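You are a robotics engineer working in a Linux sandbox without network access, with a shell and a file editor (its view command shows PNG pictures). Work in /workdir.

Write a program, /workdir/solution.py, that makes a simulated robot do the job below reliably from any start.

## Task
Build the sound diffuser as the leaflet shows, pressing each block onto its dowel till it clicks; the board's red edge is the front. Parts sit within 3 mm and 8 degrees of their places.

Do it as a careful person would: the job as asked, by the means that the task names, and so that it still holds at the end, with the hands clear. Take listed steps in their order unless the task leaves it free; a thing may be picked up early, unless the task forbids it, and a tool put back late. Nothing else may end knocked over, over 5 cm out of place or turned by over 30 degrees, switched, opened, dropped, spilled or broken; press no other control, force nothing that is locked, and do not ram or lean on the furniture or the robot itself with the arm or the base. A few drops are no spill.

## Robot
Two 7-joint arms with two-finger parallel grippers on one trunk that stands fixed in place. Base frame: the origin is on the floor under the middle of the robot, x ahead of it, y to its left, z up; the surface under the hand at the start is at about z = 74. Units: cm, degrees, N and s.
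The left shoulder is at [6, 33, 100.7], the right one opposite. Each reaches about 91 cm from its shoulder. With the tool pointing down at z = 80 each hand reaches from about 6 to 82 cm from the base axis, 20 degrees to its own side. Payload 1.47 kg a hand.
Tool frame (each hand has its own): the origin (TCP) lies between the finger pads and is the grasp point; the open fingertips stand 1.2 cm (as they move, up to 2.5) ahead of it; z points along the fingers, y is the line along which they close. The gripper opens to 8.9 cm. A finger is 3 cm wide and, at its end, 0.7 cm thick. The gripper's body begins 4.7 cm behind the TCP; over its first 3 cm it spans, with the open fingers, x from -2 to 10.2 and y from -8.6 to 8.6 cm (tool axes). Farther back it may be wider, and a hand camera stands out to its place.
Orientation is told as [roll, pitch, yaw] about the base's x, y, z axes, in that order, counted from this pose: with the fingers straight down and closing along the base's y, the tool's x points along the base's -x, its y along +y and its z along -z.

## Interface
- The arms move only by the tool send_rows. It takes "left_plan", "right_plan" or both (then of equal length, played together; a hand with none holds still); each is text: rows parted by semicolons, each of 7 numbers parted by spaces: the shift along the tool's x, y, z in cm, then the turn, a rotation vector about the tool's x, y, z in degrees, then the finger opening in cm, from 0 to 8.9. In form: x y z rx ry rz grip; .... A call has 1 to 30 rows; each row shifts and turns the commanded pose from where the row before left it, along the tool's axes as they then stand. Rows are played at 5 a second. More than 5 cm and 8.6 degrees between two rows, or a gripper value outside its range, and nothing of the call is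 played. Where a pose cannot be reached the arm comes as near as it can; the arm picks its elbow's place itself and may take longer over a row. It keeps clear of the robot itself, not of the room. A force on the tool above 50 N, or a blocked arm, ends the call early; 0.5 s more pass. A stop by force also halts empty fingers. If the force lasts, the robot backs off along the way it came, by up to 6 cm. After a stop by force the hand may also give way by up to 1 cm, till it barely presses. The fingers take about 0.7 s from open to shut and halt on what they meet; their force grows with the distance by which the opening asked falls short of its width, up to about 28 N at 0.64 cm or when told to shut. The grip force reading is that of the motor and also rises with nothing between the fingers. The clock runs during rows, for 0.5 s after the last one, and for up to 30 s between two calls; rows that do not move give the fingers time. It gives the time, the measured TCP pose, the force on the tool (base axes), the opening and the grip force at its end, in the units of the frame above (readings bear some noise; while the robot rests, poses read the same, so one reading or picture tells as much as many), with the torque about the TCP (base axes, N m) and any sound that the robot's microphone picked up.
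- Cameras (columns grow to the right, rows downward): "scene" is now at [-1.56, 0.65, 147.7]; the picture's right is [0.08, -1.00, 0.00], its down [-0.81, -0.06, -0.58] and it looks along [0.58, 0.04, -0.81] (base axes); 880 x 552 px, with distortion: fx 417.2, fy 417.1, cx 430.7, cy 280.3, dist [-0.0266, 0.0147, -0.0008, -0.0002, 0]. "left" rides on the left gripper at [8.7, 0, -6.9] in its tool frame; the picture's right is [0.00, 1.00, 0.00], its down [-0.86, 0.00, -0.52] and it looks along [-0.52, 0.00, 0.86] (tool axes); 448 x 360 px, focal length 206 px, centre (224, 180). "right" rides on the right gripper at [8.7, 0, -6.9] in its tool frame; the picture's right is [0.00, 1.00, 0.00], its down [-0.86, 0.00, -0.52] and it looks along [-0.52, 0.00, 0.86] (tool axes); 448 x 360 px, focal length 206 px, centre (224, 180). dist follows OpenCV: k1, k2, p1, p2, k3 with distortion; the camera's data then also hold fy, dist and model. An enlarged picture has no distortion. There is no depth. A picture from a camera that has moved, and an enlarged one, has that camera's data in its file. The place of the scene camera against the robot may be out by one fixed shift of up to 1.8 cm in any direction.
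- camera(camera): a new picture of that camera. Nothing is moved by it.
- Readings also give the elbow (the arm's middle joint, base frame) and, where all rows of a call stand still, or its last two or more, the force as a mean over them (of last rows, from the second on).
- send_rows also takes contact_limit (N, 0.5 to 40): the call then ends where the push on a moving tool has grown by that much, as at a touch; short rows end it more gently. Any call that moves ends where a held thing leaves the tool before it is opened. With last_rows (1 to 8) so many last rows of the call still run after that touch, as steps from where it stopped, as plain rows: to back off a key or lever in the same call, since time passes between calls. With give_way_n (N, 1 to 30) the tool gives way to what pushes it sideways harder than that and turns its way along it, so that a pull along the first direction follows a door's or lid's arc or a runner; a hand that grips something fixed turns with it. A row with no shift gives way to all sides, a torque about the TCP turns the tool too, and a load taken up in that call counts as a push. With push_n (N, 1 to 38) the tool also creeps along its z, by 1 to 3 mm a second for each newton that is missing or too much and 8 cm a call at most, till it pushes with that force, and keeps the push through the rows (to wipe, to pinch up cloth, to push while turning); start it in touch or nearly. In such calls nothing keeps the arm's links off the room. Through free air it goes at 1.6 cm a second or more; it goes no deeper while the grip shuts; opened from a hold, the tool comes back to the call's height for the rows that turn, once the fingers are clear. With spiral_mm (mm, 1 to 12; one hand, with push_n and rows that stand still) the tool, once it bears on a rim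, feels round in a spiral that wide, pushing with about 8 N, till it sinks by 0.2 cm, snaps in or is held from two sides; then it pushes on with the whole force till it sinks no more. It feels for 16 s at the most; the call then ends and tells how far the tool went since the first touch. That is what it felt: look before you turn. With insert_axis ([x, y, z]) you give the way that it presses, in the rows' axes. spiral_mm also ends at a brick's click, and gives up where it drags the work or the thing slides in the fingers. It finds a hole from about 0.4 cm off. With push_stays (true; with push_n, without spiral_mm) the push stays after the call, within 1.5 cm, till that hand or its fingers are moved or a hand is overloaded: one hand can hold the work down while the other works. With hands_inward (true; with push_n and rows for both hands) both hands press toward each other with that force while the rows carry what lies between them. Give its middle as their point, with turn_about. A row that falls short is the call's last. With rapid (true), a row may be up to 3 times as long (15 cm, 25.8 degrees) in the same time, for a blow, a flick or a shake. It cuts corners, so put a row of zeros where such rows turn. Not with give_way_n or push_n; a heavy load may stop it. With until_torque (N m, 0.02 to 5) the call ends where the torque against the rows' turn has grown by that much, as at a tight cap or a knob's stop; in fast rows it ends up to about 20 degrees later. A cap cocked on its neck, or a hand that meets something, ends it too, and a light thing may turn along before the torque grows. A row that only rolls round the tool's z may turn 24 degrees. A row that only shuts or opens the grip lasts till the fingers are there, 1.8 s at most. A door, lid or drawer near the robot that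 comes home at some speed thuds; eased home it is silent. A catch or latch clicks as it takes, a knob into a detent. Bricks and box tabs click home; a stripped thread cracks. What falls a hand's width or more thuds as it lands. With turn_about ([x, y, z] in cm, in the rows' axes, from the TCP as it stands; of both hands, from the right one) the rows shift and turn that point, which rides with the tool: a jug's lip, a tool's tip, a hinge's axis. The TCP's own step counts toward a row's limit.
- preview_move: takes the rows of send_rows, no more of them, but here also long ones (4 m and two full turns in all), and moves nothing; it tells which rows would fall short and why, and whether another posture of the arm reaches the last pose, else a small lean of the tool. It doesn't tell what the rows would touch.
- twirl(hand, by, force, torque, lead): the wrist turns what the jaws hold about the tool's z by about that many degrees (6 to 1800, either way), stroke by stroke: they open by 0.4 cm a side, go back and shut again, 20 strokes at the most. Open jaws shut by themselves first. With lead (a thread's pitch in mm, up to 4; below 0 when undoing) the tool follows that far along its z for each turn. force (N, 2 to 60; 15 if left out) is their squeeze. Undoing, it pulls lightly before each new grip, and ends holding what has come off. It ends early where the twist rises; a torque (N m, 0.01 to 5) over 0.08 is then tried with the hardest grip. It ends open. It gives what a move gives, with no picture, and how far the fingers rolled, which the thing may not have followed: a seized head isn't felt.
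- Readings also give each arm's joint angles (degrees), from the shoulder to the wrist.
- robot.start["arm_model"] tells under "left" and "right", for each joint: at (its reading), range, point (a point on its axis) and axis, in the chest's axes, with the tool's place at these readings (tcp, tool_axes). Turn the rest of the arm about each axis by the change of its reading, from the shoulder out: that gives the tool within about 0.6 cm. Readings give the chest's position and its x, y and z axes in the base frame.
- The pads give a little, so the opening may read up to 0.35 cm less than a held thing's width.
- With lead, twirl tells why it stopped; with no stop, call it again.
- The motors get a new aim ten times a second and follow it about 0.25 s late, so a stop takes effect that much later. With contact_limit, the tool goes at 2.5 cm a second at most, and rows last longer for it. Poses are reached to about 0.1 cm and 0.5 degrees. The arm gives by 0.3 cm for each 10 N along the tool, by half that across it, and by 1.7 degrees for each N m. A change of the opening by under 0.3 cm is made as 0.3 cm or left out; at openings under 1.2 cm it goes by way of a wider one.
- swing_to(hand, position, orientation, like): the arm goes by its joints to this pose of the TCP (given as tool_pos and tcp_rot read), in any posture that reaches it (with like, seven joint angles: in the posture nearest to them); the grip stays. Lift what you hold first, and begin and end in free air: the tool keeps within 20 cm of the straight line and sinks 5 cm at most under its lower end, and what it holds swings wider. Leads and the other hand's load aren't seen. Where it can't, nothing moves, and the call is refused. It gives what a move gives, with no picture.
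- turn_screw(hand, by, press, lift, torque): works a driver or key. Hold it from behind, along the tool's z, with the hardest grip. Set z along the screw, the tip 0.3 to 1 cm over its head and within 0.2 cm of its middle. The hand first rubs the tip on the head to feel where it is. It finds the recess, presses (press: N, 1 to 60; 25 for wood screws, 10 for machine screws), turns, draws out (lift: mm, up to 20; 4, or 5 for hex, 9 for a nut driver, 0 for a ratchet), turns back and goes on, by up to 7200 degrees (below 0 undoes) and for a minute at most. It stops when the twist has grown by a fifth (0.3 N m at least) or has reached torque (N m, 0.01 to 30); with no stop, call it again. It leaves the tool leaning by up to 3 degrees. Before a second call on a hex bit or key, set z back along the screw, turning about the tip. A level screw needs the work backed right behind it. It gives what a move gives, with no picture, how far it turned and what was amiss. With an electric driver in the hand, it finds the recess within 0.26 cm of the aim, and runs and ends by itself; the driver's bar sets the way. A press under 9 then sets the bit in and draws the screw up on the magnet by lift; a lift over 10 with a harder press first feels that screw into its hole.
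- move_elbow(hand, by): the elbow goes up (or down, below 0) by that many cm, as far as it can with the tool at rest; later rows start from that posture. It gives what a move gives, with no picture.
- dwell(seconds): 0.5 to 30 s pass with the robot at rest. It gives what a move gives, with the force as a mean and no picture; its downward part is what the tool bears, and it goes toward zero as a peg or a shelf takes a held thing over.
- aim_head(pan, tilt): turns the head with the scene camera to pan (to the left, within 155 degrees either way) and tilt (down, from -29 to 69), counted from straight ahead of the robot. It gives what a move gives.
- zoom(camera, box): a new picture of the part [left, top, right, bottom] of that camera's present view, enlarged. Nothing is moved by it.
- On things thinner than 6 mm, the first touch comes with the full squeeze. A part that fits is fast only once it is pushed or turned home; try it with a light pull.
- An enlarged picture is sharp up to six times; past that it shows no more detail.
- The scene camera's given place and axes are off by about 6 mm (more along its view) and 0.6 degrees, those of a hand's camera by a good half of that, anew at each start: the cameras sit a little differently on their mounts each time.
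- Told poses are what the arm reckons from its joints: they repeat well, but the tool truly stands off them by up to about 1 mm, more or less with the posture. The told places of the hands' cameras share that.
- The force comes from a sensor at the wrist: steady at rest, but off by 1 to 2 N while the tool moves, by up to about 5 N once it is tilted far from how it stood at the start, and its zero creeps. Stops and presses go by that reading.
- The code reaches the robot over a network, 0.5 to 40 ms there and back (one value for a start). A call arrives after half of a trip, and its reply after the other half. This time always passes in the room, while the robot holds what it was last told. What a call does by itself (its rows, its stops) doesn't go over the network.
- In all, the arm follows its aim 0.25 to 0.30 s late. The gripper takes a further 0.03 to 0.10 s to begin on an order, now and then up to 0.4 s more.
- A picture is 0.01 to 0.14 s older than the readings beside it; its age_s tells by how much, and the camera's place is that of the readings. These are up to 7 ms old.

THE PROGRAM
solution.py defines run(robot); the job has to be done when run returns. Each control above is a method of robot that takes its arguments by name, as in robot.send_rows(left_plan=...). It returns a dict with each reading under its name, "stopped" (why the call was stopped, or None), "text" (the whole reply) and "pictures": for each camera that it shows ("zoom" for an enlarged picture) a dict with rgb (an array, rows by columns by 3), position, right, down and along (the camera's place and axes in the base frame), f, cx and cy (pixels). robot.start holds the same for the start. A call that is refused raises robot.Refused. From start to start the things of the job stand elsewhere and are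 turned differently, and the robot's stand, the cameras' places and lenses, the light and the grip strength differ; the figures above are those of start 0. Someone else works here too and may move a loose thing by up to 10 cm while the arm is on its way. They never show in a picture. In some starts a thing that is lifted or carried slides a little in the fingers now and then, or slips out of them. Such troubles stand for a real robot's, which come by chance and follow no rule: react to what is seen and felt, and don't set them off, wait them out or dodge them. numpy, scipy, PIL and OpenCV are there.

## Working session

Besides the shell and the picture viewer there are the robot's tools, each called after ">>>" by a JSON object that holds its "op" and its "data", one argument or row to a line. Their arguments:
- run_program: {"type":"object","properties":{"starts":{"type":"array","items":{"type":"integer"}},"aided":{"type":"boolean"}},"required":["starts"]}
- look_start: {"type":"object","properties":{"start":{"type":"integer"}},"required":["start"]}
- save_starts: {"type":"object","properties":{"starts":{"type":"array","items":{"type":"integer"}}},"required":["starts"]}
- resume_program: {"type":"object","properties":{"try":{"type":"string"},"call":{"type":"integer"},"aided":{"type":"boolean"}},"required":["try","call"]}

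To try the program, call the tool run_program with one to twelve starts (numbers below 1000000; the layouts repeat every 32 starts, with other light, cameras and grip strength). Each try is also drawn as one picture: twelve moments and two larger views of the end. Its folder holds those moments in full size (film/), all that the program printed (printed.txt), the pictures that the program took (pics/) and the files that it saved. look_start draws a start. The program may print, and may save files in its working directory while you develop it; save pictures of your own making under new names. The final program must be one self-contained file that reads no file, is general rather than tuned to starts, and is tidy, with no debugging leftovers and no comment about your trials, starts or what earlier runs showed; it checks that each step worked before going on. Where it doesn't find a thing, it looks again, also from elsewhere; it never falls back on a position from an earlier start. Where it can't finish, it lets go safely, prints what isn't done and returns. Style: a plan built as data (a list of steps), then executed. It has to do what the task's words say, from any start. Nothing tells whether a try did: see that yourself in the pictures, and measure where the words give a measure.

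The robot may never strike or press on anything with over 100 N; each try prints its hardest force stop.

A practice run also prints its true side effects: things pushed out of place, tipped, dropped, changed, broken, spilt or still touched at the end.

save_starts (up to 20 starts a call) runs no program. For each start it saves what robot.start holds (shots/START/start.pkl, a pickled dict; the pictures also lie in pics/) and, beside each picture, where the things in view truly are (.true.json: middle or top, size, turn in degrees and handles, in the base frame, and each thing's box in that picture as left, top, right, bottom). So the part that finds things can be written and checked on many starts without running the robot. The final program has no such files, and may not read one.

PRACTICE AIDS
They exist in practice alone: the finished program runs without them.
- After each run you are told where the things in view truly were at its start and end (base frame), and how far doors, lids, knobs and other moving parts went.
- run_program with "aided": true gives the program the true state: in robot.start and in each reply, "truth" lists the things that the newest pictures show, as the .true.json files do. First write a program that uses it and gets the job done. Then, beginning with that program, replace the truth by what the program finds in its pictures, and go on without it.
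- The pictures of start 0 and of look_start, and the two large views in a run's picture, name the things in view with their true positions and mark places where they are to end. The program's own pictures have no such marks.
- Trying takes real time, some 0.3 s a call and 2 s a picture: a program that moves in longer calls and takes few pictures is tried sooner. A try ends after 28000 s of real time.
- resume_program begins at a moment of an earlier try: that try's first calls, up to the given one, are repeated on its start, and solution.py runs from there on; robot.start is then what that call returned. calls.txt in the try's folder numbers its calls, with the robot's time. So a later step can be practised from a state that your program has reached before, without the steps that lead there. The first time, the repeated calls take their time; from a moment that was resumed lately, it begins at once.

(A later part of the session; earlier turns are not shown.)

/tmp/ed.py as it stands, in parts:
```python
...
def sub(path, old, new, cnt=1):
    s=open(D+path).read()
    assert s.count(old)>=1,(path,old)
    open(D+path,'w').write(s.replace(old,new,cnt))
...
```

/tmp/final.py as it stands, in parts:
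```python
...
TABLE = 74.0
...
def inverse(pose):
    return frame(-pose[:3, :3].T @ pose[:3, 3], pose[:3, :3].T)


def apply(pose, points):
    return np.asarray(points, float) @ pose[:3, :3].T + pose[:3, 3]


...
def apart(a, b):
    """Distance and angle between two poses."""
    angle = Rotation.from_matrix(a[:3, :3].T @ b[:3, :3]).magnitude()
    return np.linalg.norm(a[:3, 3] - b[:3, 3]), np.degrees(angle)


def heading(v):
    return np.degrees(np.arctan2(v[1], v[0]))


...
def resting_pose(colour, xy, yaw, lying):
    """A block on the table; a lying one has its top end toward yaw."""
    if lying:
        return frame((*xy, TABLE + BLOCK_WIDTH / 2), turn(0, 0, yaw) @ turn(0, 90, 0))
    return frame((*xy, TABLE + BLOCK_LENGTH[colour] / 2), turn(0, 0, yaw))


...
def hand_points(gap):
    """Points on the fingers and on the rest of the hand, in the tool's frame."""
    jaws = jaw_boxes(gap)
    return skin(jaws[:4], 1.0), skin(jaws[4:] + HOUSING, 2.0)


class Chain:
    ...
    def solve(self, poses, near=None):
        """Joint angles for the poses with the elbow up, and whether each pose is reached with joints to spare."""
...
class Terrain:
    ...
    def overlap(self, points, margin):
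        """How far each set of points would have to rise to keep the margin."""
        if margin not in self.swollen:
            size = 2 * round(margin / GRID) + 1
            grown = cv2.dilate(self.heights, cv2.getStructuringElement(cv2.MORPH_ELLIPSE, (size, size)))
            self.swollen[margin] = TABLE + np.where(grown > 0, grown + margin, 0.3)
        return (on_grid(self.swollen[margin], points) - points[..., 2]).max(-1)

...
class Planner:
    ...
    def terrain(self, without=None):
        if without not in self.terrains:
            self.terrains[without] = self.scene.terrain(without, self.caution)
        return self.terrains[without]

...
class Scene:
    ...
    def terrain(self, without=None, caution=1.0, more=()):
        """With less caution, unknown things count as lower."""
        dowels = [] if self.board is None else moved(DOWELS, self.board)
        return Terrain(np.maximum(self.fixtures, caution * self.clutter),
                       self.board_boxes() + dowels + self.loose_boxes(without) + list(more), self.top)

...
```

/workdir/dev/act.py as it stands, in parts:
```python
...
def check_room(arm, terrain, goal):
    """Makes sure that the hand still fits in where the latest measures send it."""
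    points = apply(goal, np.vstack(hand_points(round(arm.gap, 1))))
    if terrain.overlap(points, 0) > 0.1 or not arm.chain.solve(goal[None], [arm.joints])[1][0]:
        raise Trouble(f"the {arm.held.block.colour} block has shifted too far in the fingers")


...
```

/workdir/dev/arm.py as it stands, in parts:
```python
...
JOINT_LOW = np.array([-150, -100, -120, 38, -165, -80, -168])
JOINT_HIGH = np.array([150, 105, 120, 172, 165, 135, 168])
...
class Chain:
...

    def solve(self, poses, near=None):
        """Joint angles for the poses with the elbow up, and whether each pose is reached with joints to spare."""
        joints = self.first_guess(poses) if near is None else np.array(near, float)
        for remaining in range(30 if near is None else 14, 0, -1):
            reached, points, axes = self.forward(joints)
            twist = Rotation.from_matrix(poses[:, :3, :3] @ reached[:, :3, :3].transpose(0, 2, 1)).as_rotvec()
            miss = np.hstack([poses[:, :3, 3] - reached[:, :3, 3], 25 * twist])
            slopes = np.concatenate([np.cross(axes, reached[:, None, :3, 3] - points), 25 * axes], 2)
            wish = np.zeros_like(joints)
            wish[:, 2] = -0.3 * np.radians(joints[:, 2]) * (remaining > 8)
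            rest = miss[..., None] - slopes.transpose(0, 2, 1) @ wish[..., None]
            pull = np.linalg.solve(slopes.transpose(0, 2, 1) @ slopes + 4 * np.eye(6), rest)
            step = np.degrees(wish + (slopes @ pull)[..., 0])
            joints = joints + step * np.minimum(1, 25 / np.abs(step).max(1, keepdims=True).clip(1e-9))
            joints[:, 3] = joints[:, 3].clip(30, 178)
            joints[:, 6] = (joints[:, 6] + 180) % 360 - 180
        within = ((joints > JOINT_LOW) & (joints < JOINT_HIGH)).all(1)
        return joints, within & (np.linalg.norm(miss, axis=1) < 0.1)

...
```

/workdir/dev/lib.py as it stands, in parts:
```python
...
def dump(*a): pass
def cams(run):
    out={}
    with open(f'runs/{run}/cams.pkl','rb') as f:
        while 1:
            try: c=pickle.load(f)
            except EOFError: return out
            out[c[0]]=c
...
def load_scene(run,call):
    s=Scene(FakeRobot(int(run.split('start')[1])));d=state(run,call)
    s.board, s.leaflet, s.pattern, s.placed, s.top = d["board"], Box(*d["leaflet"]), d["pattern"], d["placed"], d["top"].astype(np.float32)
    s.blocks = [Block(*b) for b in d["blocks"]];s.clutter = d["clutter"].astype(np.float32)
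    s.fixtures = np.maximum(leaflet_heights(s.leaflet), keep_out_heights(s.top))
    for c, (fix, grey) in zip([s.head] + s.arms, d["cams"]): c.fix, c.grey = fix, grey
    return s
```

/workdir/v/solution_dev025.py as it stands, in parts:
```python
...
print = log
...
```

```bash
cd /workdir; cat dev/plan.py
```

```text
# ---------------------------------------------------------------- choosing grasps, places and ways

HOVER, LEAD_IN = 7.0, 3.5
TABLE_MIDDLE = np.array([55.0, 0.0, TABLE])
QUARTERS = [frame(rotation=turn(0, 0, angle)) for angle in (0, 90, 180, 270)]
SEAT_TILTS = (0, 12, -12, 24, -24, 35, -35, 45, -45)
SEAT_DEPTHS = {2.9: 0.0, 2.0: 0.15, 1.5: 0.5}  # how deep the fingers take a block, and what that costs


@dataclass
class Move:
    """One block carried by one arm. hold and approach are poses of the tool in the block's frame."""
    arm: Arm
    block: Block
    hold: np.ndarray
    approach: np.ndarray
    width: float
    opening: float
    cost: float
    goal: np.ndarray = None
    cell: tuple = None
    caution: float = 1.0

    def turns(self, lying):
        """The ways that the block can rest on the table with the hand on it and above the table."""
        turns = resting_turns(self.block.colour, lying)
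        tools = turns @ self.hold
        lowest = spread_out(tools, hand_points(round(self.width, 1))[0])[..., 2].min(1)
        return turns[(tools[:, 2, 2] < -0.2) & (np.abs(tools[:, 2, 1]) < 0.4) & (lowest > TABLE + 0.3)]


@functools.lru_cache(maxsize=None)
def resting_turns(colour, lying):
    return np.array([resting_pose(colour, (0, 0), yaw, lying) @ quarter
                     for yaw in range(0, 360, 30) for quarter in QUARTERS[:4 if lying else 1]])


def pinch(top, width, tilt, depth, offset=0.0):
    """The tool closing along y on a body whose top is so high over its middle; tilt raises the camera."""
    rotation, slant = turn(0, tilt, 0) @ TOOL_DOWN, np.sin(np.radians(tilt))
    tip = np.array([offset - 1.4 * slant, 0, top - depth + 1.5 * abs(slant)])
    return frame(tip - fingertip(width) * rotation[:, 2], rotation)


def raised(poses, height):
    result = np.array(poses)
    result[..., 2, 3] += height
    return result


def appraise(arm, terrain, poses, gap, hover=HOVER):
    """What it costs to bring the hand down to each pose; infinite where it cannot be done."""
    cost = np.full(len(poses), np.inf)
    fingers, housing = hand_points(round(gap, 1))
    left = np.flatnonzero(np.linalg.norm(poses[:, :3, 3] - arm.chain.shoulder, axis=1) < 92)
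    finger_room = terrain.room(spread_out(poses[left], fingers))
    housing_room = terrain.room(spread_out(raised(poses[left], -0.6), housing))
    free = (finger_room > 0) & (housing_room >= 0.5)
    if free.any():
        left = left[free]
        joints, low = arm.chain.solve(poses[left])
        above, high = arm.chain.solve(raised(poses[left], hover), joints)
        clear = terrain.overlap(raised_points(arm.chain.link_points(joints), -1.0), MARGINS[-1]) <= 0
        price = 0.2 / finger_room[free] + 0.7 / housing_room[free] + np.maximum(strain(joints), strain(above))
        cost[left] = np.where(low & high & clear & (np.abs(joints - above).max(1) < 60), price, np.inf)
    return cost


def sweep(arm, starts, ends):
    """What it costs to swing a load between poses: far turns of a joint take it high and wide."""
    joints = arm.chain.solve(np.concatenate([starts, ends]))[0]
    return np.maximum(np.abs(joints[len(starts):] - joints[:len(starts)]).max(1) - 70, 0) / 120


def raised_points(points, height):
    return points + np.multiply.outer(height, UP)[..., None, :]


def upright_frames(block):
    """The block's four frames that have z up, each with its half sizes along x, y and z."""
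    half, z = block_shape(block.colour)[0].half, np.round(block.up @ block.pose[:3, :3])
    x = np.roll(np.abs(z), 1)
    frames = [frame(rotation=np.stack([x, np.cross(z, x), z], 1)) @ quarter for quarter in QUARTERS]
    return [(local, half @ np.abs(local[:3, :3])) for local in frames]


def grasp_offsets(half, tilt, anywhere):
    """Places along a block for the fingers; a short one also has the place where they just keep within its end."""
    if anywhere:
        return np.linspace(-1, 1, 2 * round(half / 1.5) + 1) * (half - 0.6)
    if half > 3:
        return 0, -0.45 * (half - 2), 0.45 * (half - 2)
    within = 1.4 * abs(np.sin(np.radians(tilt))) + 1.5 * np.cos(np.radians(tilt)) + 0.6 - half
    return {0, np.sign(tilt) * max(within, 0)}


def carrying_grasps(block, leans):
    """Ways to take a block off its rest, as (hold, approach, width, spare opening, cost)."""
    grasps = []
    for local, (long, wide, high) in upright_frames(block):
        if wide > 3.8:
            continue
        deepest = min(2 * high - 0.8, 3.2)
        depths = {deepest, min(deepest, 2.1), 1.3} if block.perched else {deepest}
        slants = [(tilt, offset) for tilt in range(-60, 61, 15) for offset in grasp_offsets(long, tilt, block.perched)]
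        for (tilt, offset), lean, spare, depth in itertools.product(slants, leans, (1.7, 1.0), depths):
            tool = pinch(high, 2 * wide, tilt, depth - abs(lean) / 22, offset)
            if Box(frame(), np.array([long, wide, high])).distance(apply(tool, hand_points(4.0)[1])).min() < 0.5:
                continue
            cost = (abs(tilt) / 120 + abs(offset) / 5 + abs(lean) / 8 + (1.7 - spare) + 0.5 * (deepest - depth)
                    + 0.45 * abs(2 * wide - BLOCK_WIDTH))
            grasps.append((local @ tool, local @ frame(rotation=turn(lean, 0, 0)) @ tool, 2 * wide,
                           spare + abs(lean) / 20, cost))
    return grasps


class Planner:
    """Chooses the next move of a block, given the scene as it is known."""

    def __init__(self, scene, caution):
        self.scene, self.caution = scene, caution
        self.terrains = {}

    def terrain(self, without=None):
        if without not in self.terrains:
            self.terrains[without] = self.scene.terrain(without, self.caution)
        return self.terrains[without]

    def doubt(self, block, count):
        """After failures, chance leads to other ways than the one that failed."""
        return self.scene.chance.random(count) * min(block.failures, 3) * 0.6

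    def seatings(self, colour, cell):
        """The best pose of the tool that seats a block, with its cost, for each arm, tilt and depth."""
        place, length = self.scene.board @ seat(cell, colour), BLOCK_LENGTH[colour]
        kinds = [(tilt, depth) for tilt in SEAT_TILTS for depth in SEAT_DEPTHS if depth < length - 0.7]
        poses = np.array([place @ quarter @ pinch(length / 2, BLOCK_WIDTH, *kind)
                          for kind in kinds for quarter in QUARTERS])
        found = {}
        for arm in self.scene.arms:
            costs = appraise(arm, self.terrain(), poses, BLOCK_WIDTH + 1, length + 1.5).reshape(-1, 4)
            for (tilt, depth), cost, choice in zip(kinds, costs, poses.reshape(-1, 4, 4, 4)):
                if cost.min() < np.inf:
                    found[arm, tilt, depth] = (cost.min() + abs(tilt) / 30 + SEAT_DEPTHS[depth], choice[cost.argmin()])
        limit = min((cost for cost, _ in found.values()), default=0) + 1.0 / self.caution
        return {kind: found[kind] for kind in found if found[kind][0] < limit}

    def insertion(self, block, cell, seatings, terrain):
        """The best way to take an upright block straight to its dowel, or None."""
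        moves = []
        for arm, spare in itertools.product(self.scene.arms, (1.7, 1.0)):
            options = [(quarter @ pinch(block.length / 2, BLOCK_WIDTH, tilt, depth), *seatings[arm, tilt, depth])
                       for user, tilt, depth in seatings if user is arm for quarter in QUARTERS]
            if options:
                holds = np.array([hold for hold, _, _ in options])
                costs = appraise(arm, terrain, block.pose @ holds, BLOCK_WIDTH + spare) + self.doubt(block, len(holds))
                costs += sweep(arm, block.pose @ holds, np.array([tool for _, _, tool in options]))
                moves += [Move(arm, block, hold, hold, BLOCK_WIDTH, BLOCK_WIDTH + spare, cost + price + 1.7 - spare,
                               tool @ inverse(hold), cell, self.caution)
                          for cost, (hold, price, tool) in zip(costs, options) if cost < np.inf]
        return min(moves, key=lambda move: move.cost, default=None)

    def pickups(self, block, leans=(0,)):
        """The ways to take a block that can be done, the best first."""
        grasps, moves = carrying_grasps(block, leans), []
        for opening in sorted({min(width + spare, 8.9) for _, _, width, spare, _ in grasps}):
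            alike = [grasp for grasp in grasps if min(grasp[2] + grasp[3], 8.9) == opening]
            poses = block.pose @ np.array([approach for _, approach, *_ in alike])
            for arm in self.scene.arms:
                costs = appraise(arm, self.terrain(block), poses, opening) + self.doubt(block, len(poses))
                if block.perched:
                    costs += appraise(arm, self.terrain(block), frame(LEAD_IN * block.up) @ poses, opening)
                moves += [Move(arm, block, hold, approach, width, opening, cost + price)
                          for cost, (hold, approach, width, _, price) in zip(costs, alike) if cost < np.inf]
        return sorted(moves, key=lambda move: move.cost)

    def spots(self, move, takers, avoid):
        """Free places on the table, each with a cost, that the arm and one of the takers reach."""
        terrain = self.terrain(move.block)
        xy = GRID_XY[::6, ::6].reshape(-1, 2)
        free, inside = on_grid(depth_inside(terrain.heights == 0), xy), on_grid(self.scene.top, xy)
        reach = np.linalg.norm(xy - move.arm.chain.shoulder[:2], axis=1)
        handy = np.min([np.abs(np.linalg.norm(xy - arm.chain.shoulder[:2], axis=1) - 52) for arm in takers], 0)
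        cost = (0.2 * np.maximum(11 - free, 0) + 0.015 * np.linalg.norm(xy - move.block.centre[:2], axis=1)
                + 0.1 * np.maximum(handy - 8, 0) + 0.1 * np.maximum(np.abs(reach - 55) - 12, 0)
                + 0.1 * np.maximum(20 - inside, 0))
        good = (free > 4.8) & (inside > 6) & (handy < 17) & (reach > 34) & (reach < 80)
        for place in avoid:
            good &= np.linalg.norm(xy - place[:2], axis=1) > 14
        chosen = []
        for k in np.flatnonzero(good)[np.argsort(cost[good])]:
            if len(chosen) < 20 and all(np.linalg.norm(xy[k] - other) > 4 for other, _ in chosen):
                chosen.append((xy[k], cost[k]))
        return chosen

    def rests(self, move, lying, takers, avoid):
        """The move with goals on the table: the best one for each way that the block may be turned."""
        colour, turns, spots = move.block.colour, move.turns(lying), self.spots(move, takers, avoid)
        if not spots or not len(turns):
            return []
        goals = np.concatenate([frame((*xy, 0)) @ turns for xy, _ in spots])
        tools, terrain = goals @ move.hold, self.terrain(move.block)
        costs = appraise(move.arm, terrain, tools, min(move.width + 1.5, 8.9)) + 2 * (1 + tools[:, 2, 2])
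        costs += np.repeat([cost for _, cost in spots], len(turns)) + self.doubt(move.block, len(costs))
        costs[terrain.overlap(spread_out(raised(goals, 0.4), skin(block_shape(colour), 2.0)), 1.0) > 0] = np.inf
        best = costs.reshape(len(spots), -1).argmin(0) * len(turns) + np.arange(len(turns))
        costs[best] += sweep(move.arm, (move.block.pose @ move.hold)[None], tools[best])
        return [dataclasses.replace(move, goal=goals[k], cell=None, cost=move.cost + costs[k], caution=self.caution)
                for k in best if costs[k] < np.inf]

    def relocations(self, block, lying, takers=None, avoid=(), leans=(0,)):
        """Moves that leave the block standing or lying at a handy place, the best first."""
        moves, tried, fruitful = [], [], 0
        for pickup in self.pickups(block, leans):
            if fruitful == 4 or len(tried) == 16:
                break
            novel = not any(pickup.arm is arm and np.allclose(pickup.hold, hold) for arm, hold in tried)
            if novel and len(pickup.turns(lying)):
                tried.append((pickup.arm, pickup.hold))
                found = self.rests(pickup, lying, takers or [pickup.arm], avoid)
                moves += found
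                fruitful += bool(found)
        return sorted(moves, key=lambda move: move.cost)

    def staging(self, block, cell, seatings):
        """The best way to stand a block where it can be taken to its dowel, or None."""
        takers = list(dict.fromkeys(arm for arm, _, _ in seatings))
        return with_sequel(self.relocations(block, False, takers),
                           lambda later: self.insertion(later, cell, seatings, self.terrain(block)))

    def fetching(self, block, avoid=()):
        """A move that stands the block at a free and handy place, or lays it so that it can be stood; or None."""
        def standing(later):
            self.terrains[later] = self.terrain(block)
            return next(iter(self.relocations(later, False)), None)

        move = next(iter(self.relocations(block, False, avoid=avoid)), None)
        for leans in ((0,), (12, -12, 22, -22)):
            move = move or with_sequel(self.relocations(block, True, avoid=avoid, leans=leans), standing)
        return move

    def next_move(self, colour, cell):
        """The next move toward filling the cell, or None. Perched blocks are brought to the table first."""
        for block in self.scene.blocks:
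            if block.perched:
                return self.fetching(block)
        seatings = self.seatings(colour, cell)
        blocks = sorted((block for block in self.scene.blocks if block.colour == colour),
                        key=lambda block: (block.failures, block.centre[0]))
        if not seatings:
            return None
        direct = [self.insertion(block, cell, seatings, self.terrain(block)) for block in blocks if block.upright]
        if any(direct):
            return min(filter(None, direct), key=lambda move: move.cost + move.block.failures)
        stagings = (self.staging(block, cell, seatings) for block in blocks)
        fetchings = (self.fetching(block) for block in blocks if not block.upright)
        return next(filter(None, itertools.chain(stagings, fetchings)), None)

    def clearing(self, colour, cell):
        """A move that takes another block away from those of this colour or from the cell, or None."""
        places = [block.centre for block in self.scene.blocks if block.colour == colour]
        places = places if self.seatings(colour, cell) else [(self.scene.board @ seat(cell, colour))[:3, 3]]
        near = [(min((np.linalg.norm(block.centre - place) for place in places), default=np.inf), block)
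                for block in self.scene.blocks]
        blocks = [block for distance, block in sorted(near, key=lambda pair: pair[0]) if 0 < distance < 20]
        return next(filter(None, (self.fetching(block, places) for block in blocks)), None)


def with_sequel(moves, sequel):
    """Of the first few moves after which the work can go on, the cheapest with its sequel; or None."""
    rated = []
    for move in moves[:24]:
        following = len(rated) < 4 and sequel(Block(move.block.colour, move.goal))
        if following:
            rated.append((move.cost + following.cost, move))
    return min(rated, key=lambda pair: pair[0])[1] if rated else None


def viewpoints(arm, terrain, target, distance):
    """Poses of the tool from which its camera looks at the target, the easiest first."""
    outward = heading(target - arm.chain.shoulder)
    sight = arm.mount[:3, :3] @ unit(np.array([0, -0.2, 1]))
    poses = []
    for tilt, spin in itertools.product((-15, 0, 15, 30, 45), range(0, 360, 30)):
        rotation = turn(0, 0, outward) @ turn(0, -tilt, 0) @ turn(0, 0, spin) @ TOOL_DOWN
        poses.append(frame(target - rotation @ (arm.mount[:3, 3] + distance * sight), rotation))
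    poses = np.array([pose for pose in poses if (pose[:3, :3] @ sight)[2] < -0.6])
    costs = appraise(arm, terrain, raised(poses, -3.0), arm.grip, 4.0)
    return [poses[k] for k in np.argsort(costs) if costs[k] < 2.5]


def far_apart(poses, count, distance):
    """The first of the poses, and those that lie farthest from the ones chosen before."""
    chosen = poses[:1]
    while len(chosen) < min(count, len(poses)):
        chosen.append(max(poses, key=lambda pose: min(distance(pose, other) for other in chosen)))
    return chosen


def outer_points(arm):
    """Points on the hand and on what it holds, in the tool's frame."""
    points = list(hand_points(round(arm.gap, 1)))
    if arm.held:
        points.append(apply(inverse(arm.held.hold), skin(block_shape(arm.held.block.colour), 1.5)))
    return np.vstack(points)


def above(arm, terrain, pose, least):
    """The pose raised by at least so much, and so far that the hand is well clear of everything."""
    needed = terrain.overlap(apply(pose, outer_points(arm)), MARGINS[-1])
    return raised(pose, max(least, needed))


def route(arm, terrain, goal):
    """Postures by which the arm swings to the goal clear of everything, or None.

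    A load is kept low and away from the table's edges, so that it stays on the table if it should fall.
    """
    chain, points = arm.chain, outer_points(arm)

    def ladder(pose, joints):
        inward = (chain.shoulder - pose[:3, 3]) * (1, 1, 0)
        shifts = [height * (UP + 0.4 * unit(inward) * (np.linalg.norm(inward) > 60)) for height in (5, 11, 18, 26)]
        shifts += [12 * UP + length * unit((TABLE_MIDDLE - pose[:3, 3]) * (1, 1, 0)) for length in (10, 20)]
        postures, reached = chain.solve(np.array([shifted(pose, by) for by in shifts]), [joints] * len(shifts))
        return [[]] + [[posture] for posture in postures[reached]]

    def price(postures):
        path = np.vstack([np.linspace(a, b, int(np.abs(b - a).max() / 1.5) + 2)
                          for a, b in itertools.pairwise(postures)])
        poses = chain.forward(path)[0]
        from_ends = np.min([np.linalg.norm(poses[:, :2, 3] - poses[k, :2, 3], axis=1) for k in (0, -1)], 0)
        lowered = raised(poses, -np.minimum(0.3 * from_ends, 2.5))
        swept = spread_out(lowered, points), chain.link_points(path)
        if max(terrain.overlap(parts, 1.0).max() for parts in swept) > 0:
            return np.inf
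        if not arm.held:
            return 0
        inside, height = on_grid(terrain.top, poses[:, :3, 3]), poses[:, 2, 3] - TABLE
        return 0.15 * np.exp(-np.maximum(inside, -5) / (2 + 0.25 * height)).sum()

    best, found = np.inf, []
    for near in (None, [arm.joints]):
        (end,), (reached,) = chain.solve(goal[None], near)
        ups, downs = (ladder(arm.pose, arm.joints), ladder(goal, end)) if reached else ([], [])
        for i, j in sorted(itertools.product(range(len(ups)), range(len(downs))), key=sum):
            postures = [arm.joints, *ups[i], *downs[j], end]
            cost = price(postures) + 0.3 * (i + j) if best > 0.3 * (i + j) else np.inf
            if cost < best:
                best, found = cost, postures
        if found:
            return [posture for a, b in itertools.pairwise(found) for posture in short_swings(chain, a, b)]
    return None


def short_swings(chain, start, end):
    """The swing cut into pieces that keep near their straight lines."""
    path = chain.forward(np.linspace(start, end, 9))[0][:, :3, 3]
    stray = np.linalg.norm(path - np.linspace(path[0], path[-1], 9), axis=1).max()
    if stray < 12 and path[:, 2].min() > path[[0, -1], 2].min() - 3 and np.abs(end - start).max() < 150:
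        return [end]
    return short_swings(chain, start, (start + end) / 2) + short_swings(chain, (start + end) / 2, end)
```

```bash
cd /workdir; cat dev/dbg.py; cat dev/r16.py; ls runs/025_start24; sed -n 425,436p runs/025_start24/calls.txt | cut -c1-300
```

```text
import base64, pickle, time, zlib
np.set_printoptions(precision=2, suppress=True, linewidth=170)
DBG = dict(t=0.0, calls=0, t0=time.time(), lines=[], pics=0)
LIMIT = 99
STATE = None


def log(*a):
    DBG["lines"].append("%6.1f #%d " % (DBG["t"], DBG["calls"]) + " ".join(str(x) for x in a))
    with open("log.txt", "a") as f:
        f.write(DBG["lines"][-1] + "\n")


say = print
print = log


def note_reply(arm, reply):
    DBG["t"] = reply["time"]
    extra = [l for l in reply["text"].splitlines() if l.startswith("heard") or "leave" in l or "left the" in l]
    if extra or (reply["stopped"] and "force on the tool changed" not in reply["stopped"]):
        log("   !!", extra, reply["stopped"])


def tilt_of(p):
    return np.degrees(np.arccos(min(1, -p[2, 2]))) * np.sign(p[2, 0] + 1e-6)


def log_move(m):
    log("MOVE %s %s %s from %s to %s tilt %.0f/%.0f cost %.1f open %.1f cert %s" % (m.arm.name, m.block.colour, "insert" if m.cell else "stand" if m.goal[2, 2] > .9 else "lay",
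        m.block.centre, m.goal[:3, 3], tilt_of(m.block.pose @ m.approach), tilt_of(m.goal @ m.hold), m.cost, m.opening, m.block.certainty))


def log_scene(s):
    log("  survey", {c[0]: sum(b.colour == c for b in s.blocks) for c in BLOCK_LENGTH}, "missing", [c for c in BLOCK_LENGTH if s.missing(c)])


class Done(BaseException):
    pass


def state_of(s):
    return dict(board=s.board, leaflet=(s.leaflet.pose, s.leaflet.half), pattern=s.pattern, placed=dict(s.placed), top=s.top.astype(np.float16),
                blocks=[(b.colour, b.pose, b.certainty, b.failures, b.examined) for b in s.blocks], calls=DBG["calls"],
                cams=[(c.fix, c.grey) for c in [s.head] + s.arms], clutter=s.clutter.astype(np.float16))


def checkpoint(s):
    log("checkpoint", len(s.placed))
    with open("ck%d.bin" % DBG["calls"], "wb") as f:
        f.write(zlib.compress(pickle.dumps(state_of(s))))
    if len(s.placed) >= LIMIT:
        raise Done


class Spy:
    def __init__(self, robot):
        self.robot, self.start, self.Refused = robot, robot.start, robot.Refused

    def __getattr__(self, name):
        def call(**k):
            DBG["calls"] += 1
            r = getattr(self.robot, name)(**k)
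            for n, p in (r.get("pictures") or {}).items():
                with open("cams.pkl", "ab") as f:
                    pickle.dump((DBG["calls"], n, k.get("camera"), {a: b for a, b in p.items() if a != "rgb"}, {a: b for a, b in r.items() if a not in ("pictures", "text")}), f)
            return r
        return call


def restore(s):
    if STATE:
        d = pickle.loads(zlib.decompress(base64.b64decode(STATE)))
        s.board, s.leaflet, s.pattern, s.placed, s.top = d["board"], Box(*d["leaflet"]), d["pattern"], d["placed"], d["top"].astype(np.float32)
        s.blocks = [Block(*b) for b in d["blocks"]]
        s.clutter = d["clutter"].astype(np.float32)
        s.fixtures = np.maximum(leaflet_heights(s.leaflet), keep_out_heights(s.top))
        for c, (fix, grey) in zip([s.head] + s.arms, d["cams"]):
            c.fix, c.grey = fix, grey
        DBG["calls"] = d["calls"]


def dump(kind, *a):
    with open("dump.pkl", "ab") as f:
        pickle.dump((kind, DBG["calls"]) + a, f)


def log_error(e):
    DBG["troubles"] = DBG.get("troubles", 0) + 1
    if not isinstance(e, Trouble):
        import traceback
        log("BUG", traceback.format_exc())
        say("BUG", repr(e)[:200])


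def finish(s):
    say("placed", len(s.placed), "troubles", DBG.get("troubles", 0), "sim %.0f real %.0f" % (DBG["t"], time.time() - DBG["t0"]))


exec(open('dev/lib.py').read())
run,call,colour,cell=sys.argv[1],int(sys.argv[2]),sys.argv[3],(int(sys.argv[4])-1,int(sys.argv[5])-1)
s=load_scene(run,call)
m=Planner(s,1).next_move(colour,cell);print(m.arm.name,m.block.centre,m.goal[:3,3])
arm=m.arm;start=raised(m.block.pose@m.hold,3);terrain=s.terrain(m.block,m.caution);arm.held=m;arm.gap=m.width
start=above(arm,terrain,start,0);arm.joints=arm.chain.solve(start[None])[0][0];arm.pose=start
goal=raised(above(arm,terrain,m.goal@m.hold,2.5),4.5)
ps=[arm.joints]+route(arm,terrain,goal)
for a,b in itertools.pairwise(ps):
    print(a.round(),'->',b.round())
    p=arm.chain.forward(np.linspace(a,b,7))[0][:,:3,3];print(p.round().tolist(),on_grid(s.top,p).round())
P=pics(run);C=cams(run);k=[k for k in C if k>call and C[k][1]=='scene']
cv2.imwrite('v/m.png',cv2.resize(np.hstack([bright(View(P[j][0]),0.8) for j in k[:2]]),None,fx=0.7,fy=0.7,interpolation=cv2.INTER_AREA))
calls.txt
cams.pkl
ck1014.bin
ck1064.bin
ck1120.bin
ck1138.bin
ck1201.bin
ck122.bin
ck1261.bin
ck1280.bin
ck1337.bin
ck164.bin
ck206.bin
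ck239.bin
ck280.bin
ck320.bin
ck397.bin
ck442.bin
ck487.bin
ck517.bin
ck529.bin
ck605.bin
ck61.bin
ck617.bin
ck627.bin
ck684.bin
ck723.bin
ck782.bin
ck831.bin
ck891.bin
ck954.bin
dump.pkl
film
film.png
log.txt
pics
printed.txt
solution.py
425 492.4 s send_rows
426 495.9 s send_rows
427 497.3 s send_rows
428 498.6 s send_rows
429 499.4 s send_rows
430 500.3 s swing_to
431 502.8 s swing_to
432 505.2 s swing_to
433 507.7 s send_rows
434 507.7 s zoom
435 508.7 s send_rows
436 509.7 s dwell
```

```bash
cd /workdir; cat > dev/r17.py <<'EOF'
exec(open('dev/lib.py').read())
run='025_start24'
import pickle
D=[]
with open(f'runs/{run}/dump.pkl','rb') as f:
    while True:
        try: D.append(pickle.load(f))
        except EOFError: break
C=cams(run)
s=load_scene(run,442)
for d in D:
    if d[1] in (434,474,669):
        kind,call,colour,name,pose,gap,expected,held,downs=d
        arm=[a for a in s.arms if a.name==name][0]
        r=C[call][-1] if isinstance(C[call],(tuple,list)) else None
        j=np.array(r[name+'_joint angles']);print(call,j,pose[:3,3],gap)
        blk=pose@held;print(' block',blk[:3,3],blk[:3,2])
        # goal: block upright at the place
        yaw=heading(blk[:3,0]); 
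        g=resting_pose(colour,(57,-47.5),round(yaw/30)*30,False)
        goal=g@inverse(held)
        print(' goal',goal[:3,3],apart(goal,pose))
        jj,ok=arm.chain.solve(goal[None],[j]);print(' ik',jj,ok)
        pts=apply(goal,np.vstack(hand_points(round(gap,1))));print(' low',pts[:,2].min()-TABLE, s.terrain().overlap(pts,0))
EOF
python dev/r17.py
```

```text
Traceback (most recent call last):
  File "/workdir/dev/r17.py", line 16, in <module>
    j=np.array(r[name+'_joint angles']);print(call,j,pose[:3,3],gap)
               ~^^^^^^^^^^^^^^^^^^^^^^
KeyError: 'right_joint angles'
```

```bash
cd /workdir; cat dev/lib.py | head -60; sed -i "s/j=np.array(r\[name+'_joint angles'\]);/j=arm.chain.solve(pose[None])[0][0];/" dev/r17.py; python dev/r17.py
```

```text
import pickle,os,glob,sys,time
for f in ('head','geo','vis','kit','find','arm','room','plan','scene','act'): exec(open(f'/workdir/dev/{f}.py').read())
import zlib
np.set_printoptions(precision=2,suppress=True,linewidth=170)
def log(*a): print(*a)
def note_reply(*a): pass
def log_scene(s): pass
def dump(*a): pass
def cams(run):
    out={}
    with open(f'runs/{run}/cams.pkl','rb') as f:
        while 1:
            try: c=pickle.load(f)
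            except EOFError: return out
            out[c[0]]=c
def picfiles(run): return sorted(glob.glob(f'runs/{run}/pics/*.png'))
def state(run,call):
    k=max(int(f.split('ck')[-1][:-4]) for f in glob.glob(f'runs/{run}/ck*.bin') if int(f.split('ck')[-1][:-4])<=call)
    return pickle.loads(zlib.decompress(open(f'runs/{run}/ck{k}.bin','rb').read()))
def draw(im,view,boxes,col,others=()):
    p,_=visible_edges(view,boxes,others,0.15)
    for u in view.project(p): cv2.circle(im,tuple(np.round(u*8).astype(int)),4,col,-1,shift=3)
def pics(run):
    """call -> (picture dict, reply, camera name, file)"""
    C=cams(run);F=[f for f in picfiles(run) if not f.split('/')[-1].startswith('000')];F.sort(key=lambda f:int(f.split('/')[-1].split('_')[0]))
    class L(dict):
        def __missing__(s,k):
            f=F[list(C).index(k)];c=C[k];return dict(c[3],rgb=cv2.imread(f)[...,::-1].copy()),c[4],c[2],f
    return L()
class FakeRobot:
    def __init__(s,n): s.start=pickle.load(open(f'shots/{n%32}/start.pkl','rb'))
def hand_view(run,call,P=None,gap=4.0):
    p,r,name,f=(P or pics(run))[call];st=state(run,call);arm=Arm(FakeRobot(int(run.split('start')[1])),name);arm.pose=View(p).told@inverse(arm.mount);arm.gap=gap
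    arm.fix,arm.grey=st['cams'][1 if name=='left' else 2]
    return arm,View(p,arm.fix,arm.blockers()),st
def dumps(run,kind):
    out=[]
    with open(f'runs/{run}/dump.pkl','rb') as f:
        while 1:
            try: c=pickle.load(f)
            except EOFError: return out
            if c[0]==kind: out.append(c[1:])
def hold_cases(pattern):
    for run in sorted(glob.glob('runs/'+pattern)):
        run=run[5:];P=pics(run)
        for call,colour,name,pose,gap,exp,held,best in dumps(run,'hold'):
            yield run,call,colour,pose,gap,exp,held,(lambda run=run,call=call,P=P,gap=gap:hand_view(run,call,P,gap))
def bright(view,g=0.6): return np.clip(255*(view.rgb[...,::-1]/255.)**g,0,255).astype(np.uint8).copy()
def grid(ims,cols,scale,out='v/m.png'):
    ims=[cv2.resize(i,(int(448*scale),int(360*scale)),interpolation=cv2.INTER_AREA) for i in ims];ims+=[ims[0]*0]*(-len(ims)%cols)
    cv2.imwrite(out,np.vstack([np.hstack(ims[k:k+cols]) for k in range(0,len(ims),cols)]))
def load_scene(run,call):
    s=Scene(FakeRobot(int(run.split('start')[1])));d=state(run,call)
    s.board, s.leaflet, s.pattern, s.placed, s.top = d["board"], Box(*d["leaflet"]), d["pattern"], d["placed"], d["top"].astype(np.float32)
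    s.blocks = [Block(*b) for b in d["blocks"]];s.clutter = d["clutter"].astype(np.float32)
    s.fixtures = np.maximum(leaflet_heights(s.leaflet), keep_out_heights(s.top))
    for c, (fix, grey) in zip([s.head] + s.arms, d["cams"]): c.fix, c.grey = fix, grey
    return s
434 [ -21.99   17.77   -0.07  139.73  149.03   39.59 -166.58] [ 55.34 -47.49  79.51] 3.99
 block [ 57.13 -47.51  78.9 ] [ 0. -0.  1.]
 goal [ 55.21 -47.48  77.11] (np.float64(2.4049835694265687), np.float64(0.2796151894662766))
 ik [[ -22.28   22.01   -0.26  139.27  150.9    43.08 -169.52]] [False]
 low 0.6104507622867033 -0.31044771052889075
474 [ -21.98   17.67    0.02  139.76  149.46   39.46 -166.91] [ 55.34 -47.49  79.55] 3.99
 block [ 57.1  -47.5   79.12] [-0.02 -0.    1.  ]
 goal [ 55.25 -47.49  76.96] (np.float64(2.591824157923681), np.float64(0.9387123487892106))
 ik [[ -22.03   22.09   -0.17  138.59  150.75   41.44 -169.06]] [False]
 low 0.43704170089441163 -0.13703864913659913
669 [ -22.01   17.65   -0.05  139.86  149.32   39.77 -166.96] [ 55.34 -47.5   79.59] 3.99
 block [ 57.03 -47.5   79.04] [ 0. -0.  1.]
 goal [ 55.3  -47.49  77.05] (np.float64(2.5448613184258604), np.float64(0.2230812817046441))
 ik [[ -22.33   22.29   -0.24  139.16  151.08   43.47 -169.71]] [False]
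 low 0.5525174741347172 -0.2525144223769047
```

```bash
cd /workdir; python -c "
import pickle
s=pickle.load(open('shots/0/start.pkl','rb'))
print(s['arm_model']['left']['range']);print(s['arm_model']['right']['range'])"; cat dev/scene.py; cat dev/ed.py
```

```text
[[-175.0, 175.0], [-116.0, 118.0], [-175.0, 175.0], [-3.0, 181.0], [-175.0, 175.0], [-95.0, 178.0], [-175.0, 175.0]]
[[-175.0, 175.0], [-116.0, 118.0], [-175.0, 175.0], [-3.0, 181.0], [-175.0, 175.0], [-95.0, 178.0], [-175.0, 175.0]]
# ---------------------------------------------------------------- what is known of the scene

HEAD_AIMS = ((0, 44), (15, 54), (-15, 54), (0, 54))
TABLE_HALVES = [Box.between((27, low, TABLE), (90, high, TABLE + 4)) for low, high in ((-8, 68), (-68, 8))]


def levelled(pose):
    return frame((*pose[:2, 3], TABLE), turn(0, 0, heading(pose[:3, 0])))


class Scene:
    """The board, the blocks and whatever else is on the table, as last seen."""

    def __init__(self, robot):
        self.robot = robot
        self.head = Camera(robot, "scene")
        self.arms = [Arm(robot, side) for side in ("left", "right")]
        self.chance = np.random.default_rng(0)
        self.board, self.leaflet, self.top = None, None, None
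        self.pattern, self.placed, self.blocks = {}, {}, []
        self.views, self.mistaken = [], []
        self.fixtures = self.clutter = np.zeros(GRID_SHAPE, np.float32)

    def board_boxes(self):
        return [] if self.board is None else moved([PLATE] + RIM + seated_boxes(self.placed), self.board)

    def loose_boxes(self, without=None):
        return [box for block in self.blocks if block is not without for box in block.boxes()]

    def boxes(self, without=None):
        return self.board_boxes() + self.loose_boxes(without) + [self.leaflet] * bool(self.leaflet)

    def terrain(self, without=None, caution=1.0, more=()):
        """With less caution, unknown things count as lower."""
        dowels = [] if self.board is None else moved(DOWELS, self.board)
        return Terrain(np.maximum(self.fixtures, caution * self.clutter),
                       self.board_boxes() + dowels + self.loose_boxes(without) + list(more), self.top)

    def wanted(self, colour):
        """How many blocks of the colour are still to be placed."""
        return sum(self.pattern[cell] == colour for cell in self.pattern if cell not in self.placed)

    def missing(self, colour):
        return self.wanted(colour) - sum(block.colour == colour for block in self.blocks)

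    def nearest_arms(self, place):
        return sorted(self.arms, key=lambda arm: np.linalg.norm(arm.chain.shoulder - place))

    def sight(self, camera, view, colour):
        """The view, its pixels of the colour, and those of them that belong to nothing known."""
        alike = [box for block in self.blocks if block.colour == colour for box in block.boxes()]
        alike += moved(seated_boxes({cell: colour for cell in self.placed if self.placed[cell] == colour}), self.board)
        painted = paint_masks(view, camera.grey)[colour]
        return view, painted, opened(painted & ~silhouettes(view, alike + [self.leaflet] + view.blockers, 0.25), 3)

    def persist(self, look):
        """Takes a look; where it fails, turns the head and looks again."""
        for pan, tilt in HEAD_AIMS:
            try:
                return look()
            except Trouble:
                self.robot.aim_head(pan=pan, tilt=tilt)
        return look()

    def overview(self):
        view = self.head.whole()
        self.head.grey = table_colour(view)
        return view, paint_masks(view, self.head.grey)

    def find_board(self, known=None):
        """Finds the board with the head's camera, and from it how that camera sits.

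        known is the board's pose as the hands' cameras have measured it.
        """
        view, masks = self.overview()
        rough = spot_board(view, masks, self.placed)
        view = self.head.close_up(surroundings([PLATE.moved(rough)], 3))
        seen, share, _ = fit_board([view], rough, self.placed, (2, 2, 2, 1, 1, 4),
                                   (1.5, 1, 0.6, 0.4, 0.25, 0.15, 0.15), tries=12)
        if share < 0.5:
            raise Trouble("the board is not to be seen")
        true = levelled(seen if known is None else known)
        if apart(true, seen)[0] > 3.5 or apart(true, seen)[1] > 3:
            raise Trouble("the cameras do not agree on the board's place")
        self.head.fix = inverse(view.told) @ true @ inverse(seen) @ view.pose
        self.board = true
        log(f"board {true[:3, 3]} share {share:.2f} headfix {self.head.fix[:3, 3]} {apart(self.head.fix, frame())[1]:.2f}")  #D

    def read_leaflet(self):
        view, masks = self.overview()
        corners = find_leaflet(masks)
        if corners is not None:
            view = self.head.close_up(on_plane(view, corners + 0.25 * (corners - corners.mean(0)), TABLE))
            corners = find_leaflet(paint_masks(view, self.head.grey))
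        pattern = corners is not None and read_pattern(view, self.head.grey, corners)
        if not pattern:
            raise Trouble("the leaflet cannot be read")
        self.pattern, self.leaflet = pattern, leaflet_box(view, corners)
        log("pattern", " ".join("".join(pattern.get((i, j), ".")[0] for i in range(5)) for j in (3, 2, 1, 0)), self.leaflet.pose[:3, 3], self.leaflet.half * 2)  #D

    def survey(self):
        """Brings everything up to date with the head's camera."""
        whole, masks = self.overview()
        self.views = [self.head.close_up(half.corners()) for half in TABLE_HALVES]
        self.track_board(self.views, whole, masks)
        self.track_blocks(self.views)
        if self.top is None:
            self.top = table_top(whole, masks, self.boxes())
        self.fixtures = np.maximum(leaflet_heights(self.leaflet), keep_out_heights(self.top))
        self.clutter = clutter_heights(whole, masks, self.boxes(), self.top)
        log_scene(self)  #D

    def track_board(self, views, whole, masks):
        for search in (False, True):
            start = spot_board(whole, masks, self.placed) if search else self.board
            pose, share, _ = fit_board(views, start, self.placed, (1, 1, 0, 0, 0, 4), (1, 0.6, 0.35, 0.2),
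                                       self.loose_boxes(), 12 if search else 1)
            log(f"  track board share {share:.2f} moved {np.round(apart(pose, self.board), 2)}")  #D
            if share > (0.45 if search else 0.6):
                distance, angle = apart(pose, self.board)
                self.board = pose if distance > 0.6 or angle > 2 else self.board
                return
        raise Trouble("the board is not to be seen")

    def track_blocks(self, views):
        """Keeps the blocks that are still in place or out of sight, and adds those that are new."""
        masks = [paint_masks(view, self.head.grey) for view in views]
        kept, unseen = [], []
        for block in self.blocks:
            others = self.boxes(block)
            shown, painted, k = max((*paint_cover(view, masks[k], block, others), k) for k, view in enumerate(views))
            if shown < 0.3:
                unseen.append(block)
            elif painted > 0.7:
                pose, share, _ = fit_body([views[k]], block_shape(block.colour), block.pose, (0.6, 0.6, 0, 0, 0, 6),
                                          (0.8, 0.4, 0.25), others)
                block.pose = pose if share > 0.6 and shown > 0.6 else block.pose
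                kept.append(block)
        self.blocks = kept
        found = [(rating, block) for view, mask in zip(views, masks)
                 for rating, block in spot_blocks(view, mask, self.boxes()) if not self.overlies_board(view, block)]
        for _, block in sorted(found, key=lambda pair: -pair[0]):
            on_table = self.top is None or on_grid(self.top, block.centre) > -8
            trusted = all(np.linalg.norm(block.centre - place) > 1 for place in self.mistaken)
            if on_table and trusted and self.has_place_for(block):
                self.blocks.append(block)
        for block in unseen:
            if self.has_place_for(block):
                self.blocks.append(block)

    def overlies_board(self, view, block):
        """Whether a block that seems to rest on the table also shows where the board would hide it."""
        patch = self.sight(self.head, view, block.colour)[2] & silhouettes(view, block.boxes(), 1.0)
        rays = view.rays(np.argwhere(patch)[:, ::-1])
        own = hits(block.pose, block.boxes()[0].half + 0.4, view.eye, rays)
        return (first_hits(self.board_boxes(), view.eye, rays) < own).sum() > 0.08 * len(rays)

    def behind_board(self):
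        """The blocks that the head sees behind the board, and that may in truth lie on it."""
        view = self.head.outlook()
        board = silhouettes(view, self.board_boxes())
        return [block for block in self.blocks if (silhouettes(view, block.boxes()) & board).any()
                and np.linalg.norm((block.centre - view.eye)[:2]) > np.linalg.norm((self.board[:3, 3] - view.eye)[:2])]

    def distrust(self, block):
        """Forgets a block; what lies at its place has to be measured by a hand's camera."""
        self.blocks.remove(block)
        self.mistaken.append(block.centre)

    def has_place_for(self, block):
        return self.missing(block.colour) > 0 and all(box.distance(block.centre) > 1 for box in self.loose_boxes())

    def examine(self, camera, block, weight):
        """Takes a close look at how a block rests and where its hole is."""
        view, others = camera.close_up(surroundings(block.boxes(), 2)), self.boxes(block)
        if not block.certainty and not block.failures:
            found = spot_blocks(view, paint_masks(view, camera.grey), others, [block.colour])
            near = [other for _, other in found if np.linalg.norm(other.centre - block.centre) < 2.5]
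            block.pose = near[0].pose if near else block.pose
        judge_hole(view, block, others, weight)


D='/workdir/dev/'
def sub(path, old, new, cnt=1):
    s=open(D+path).read()
    assert s.count(old)>=1,(path,old)
    open(D+path,'w').write(s.replace(old,new,cnt))
def between(path, a, b, new):
    """replace from the start of a up to (not including) b"""
    s=open(D+path).read()
    i=s.index(a); j=s.index(b,i+1) if b else len(s)
    open(D+path,'w').write(s[:i]+new+s[j:])
```

```bash
cd /workdir; python - <<'EOF'
exec(open('dev/ed.py').read())
sub('arm.py','def solve(self, poses, near=None):','def solve(self, poses, near=None, leeway=0):')
sub('arm.py','within = ((joints > JOINT_LOW) & (joints < JOINT_HIGH)).all(1)','within = ((joints > JOINT_LOW - leeway) & (joints < JOINT_HIGH + leeway)).all(1)')
sub('act.py','not arm.chain.solve(goal[None], [arm.joints])[1][0]:','not arm.chain.solve(goal[None], [arm.joints], leeway=6)[1][0]:')
EOF
sed -i 's/arm.chain.solve(goal\[None\],\[j\])/arm.chain.solve(goal[None],[j],leeway=6)/' dev/r17.py; python dev/r17.py | grep ik
python dev/build.py final; python dev/lint.py solution.py; awk 'length>120' solution.py | wc -l; wc -l solution.py; grep -n "open(\|#D\|#F\|log(\|dump(\|truth\|pickle\|time\." solution.py; grep -n "#" solution.py | grep -v "^[0-9]*:# ---"; sed -n 1,35p solution.py; cp solution.py v/final_a.py; md5sum solution.py
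```

```text
 ik [[ -22.28   22.01   -0.26  139.27  150.9    43.08 -169.52]] [ True]
 ik [[ -22.03   22.09   -0.17  138.59  150.75   41.44 -169.06]] [ True]
 ik [[ -22.33   22.29   -0.24  139.16  151.08   43.47 -169.71]] [ True]
unused def run
0
2163 solution.py
145:    r, g, b = np.moveaxis(np.log(cv2.GaussianBlur(rgb.astype(np.float32), (0, 0), 0.7) + 14), 2, 0)
421:    r, g, b = np.moveaxis(np.log(cv2.GaussianBlur(view.rgb.astype(np.float32), (0, 0), 1.0) + 5), 2, 0)
666:    level = cv2.GaussianBlur(np.log(level + 10), (0, 0), 1.0).ravel()
1616:        """The blocks that the head sees behind the board, and that may in truth lie on it."""
17:# The kit. A block's z runs from its hole to its top; the board's red edge lies on its -y side.
140:BEVEL = 0.1  # how far the parts' edges are rounded off
413:SHADED_RIM = 0.035  # how much smaller a block looks between the fingers
414:LEAST_EDGE_SHARE = {"cream": 0.68, "orange": 0.5, "teal": 0.5, "blue": 0.5}  # sawdust has the colour of cream
416:           "wood": (0.34, 0.59)}  # the leaflet's inks, as red over green and green over blue
775:JOINT_GIVE = 1e-5 * np.array([0.85, 0.85, 1.2, 1.1, 1.8, 2.0, 1.5])  # rad for each N cm
776:TOOL_GIVE, TOOL_TWIST = np.array([0.016, 0.016, 0.03]), 0.0165  # cm for each N, degrees for each N cm
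1104:SEAT_DEPTHS = {2.9: 0.0, 2.0: 0.15, 1.5: 0.5}  # how deep the fingers take a block, and what that costs
"""Builds the sound diffuser: reads the leaflet, stands the blocks up and presses each onto its dowel.

Lengths are in cm and angles in degrees. Poses are 4x4 matrices in the base frame.
"""
import copy
import dataclasses
import functools
import itertools
from dataclasses import dataclass

import cv2
import numpy as np
from scipy.spatial.transform import Rotation

TABLE = 74.0

# The kit. A block's z runs from its hole to its top; the board's red edge lies on its -y side.
BLOCK_LENGTH = {"cream": 2.5, "orange": 5.0, "teal": 7.5, "blue": 10.0}
BLOCK_WIDTH = 4.0
COLUMNS, ROWS, PITCH = 5, 4, 4.1
BOARD_HALF = (11.85, 9.8)
PLATE_TOP, RIM_TOP, RIM_WIDTH, DOWEL_TOP = 1.8, 2.4, 1.5, 3.0


class Trouble(Exception):
    """A step did not go as planned; the scene has to be looked at afresh."""


# ---------------------------------------------------------------- geometry

UP = np.array([0.0, 0.0, 1.0])
TOOL_DOWN = np.diag([-1.0, 1.0, -1.0])
CORNERS = np.array(list(itertools.product((-1.0, 1.0), repeat=3)))


1e28bd8cf160d90798ed066468ab711e  solution.py
```

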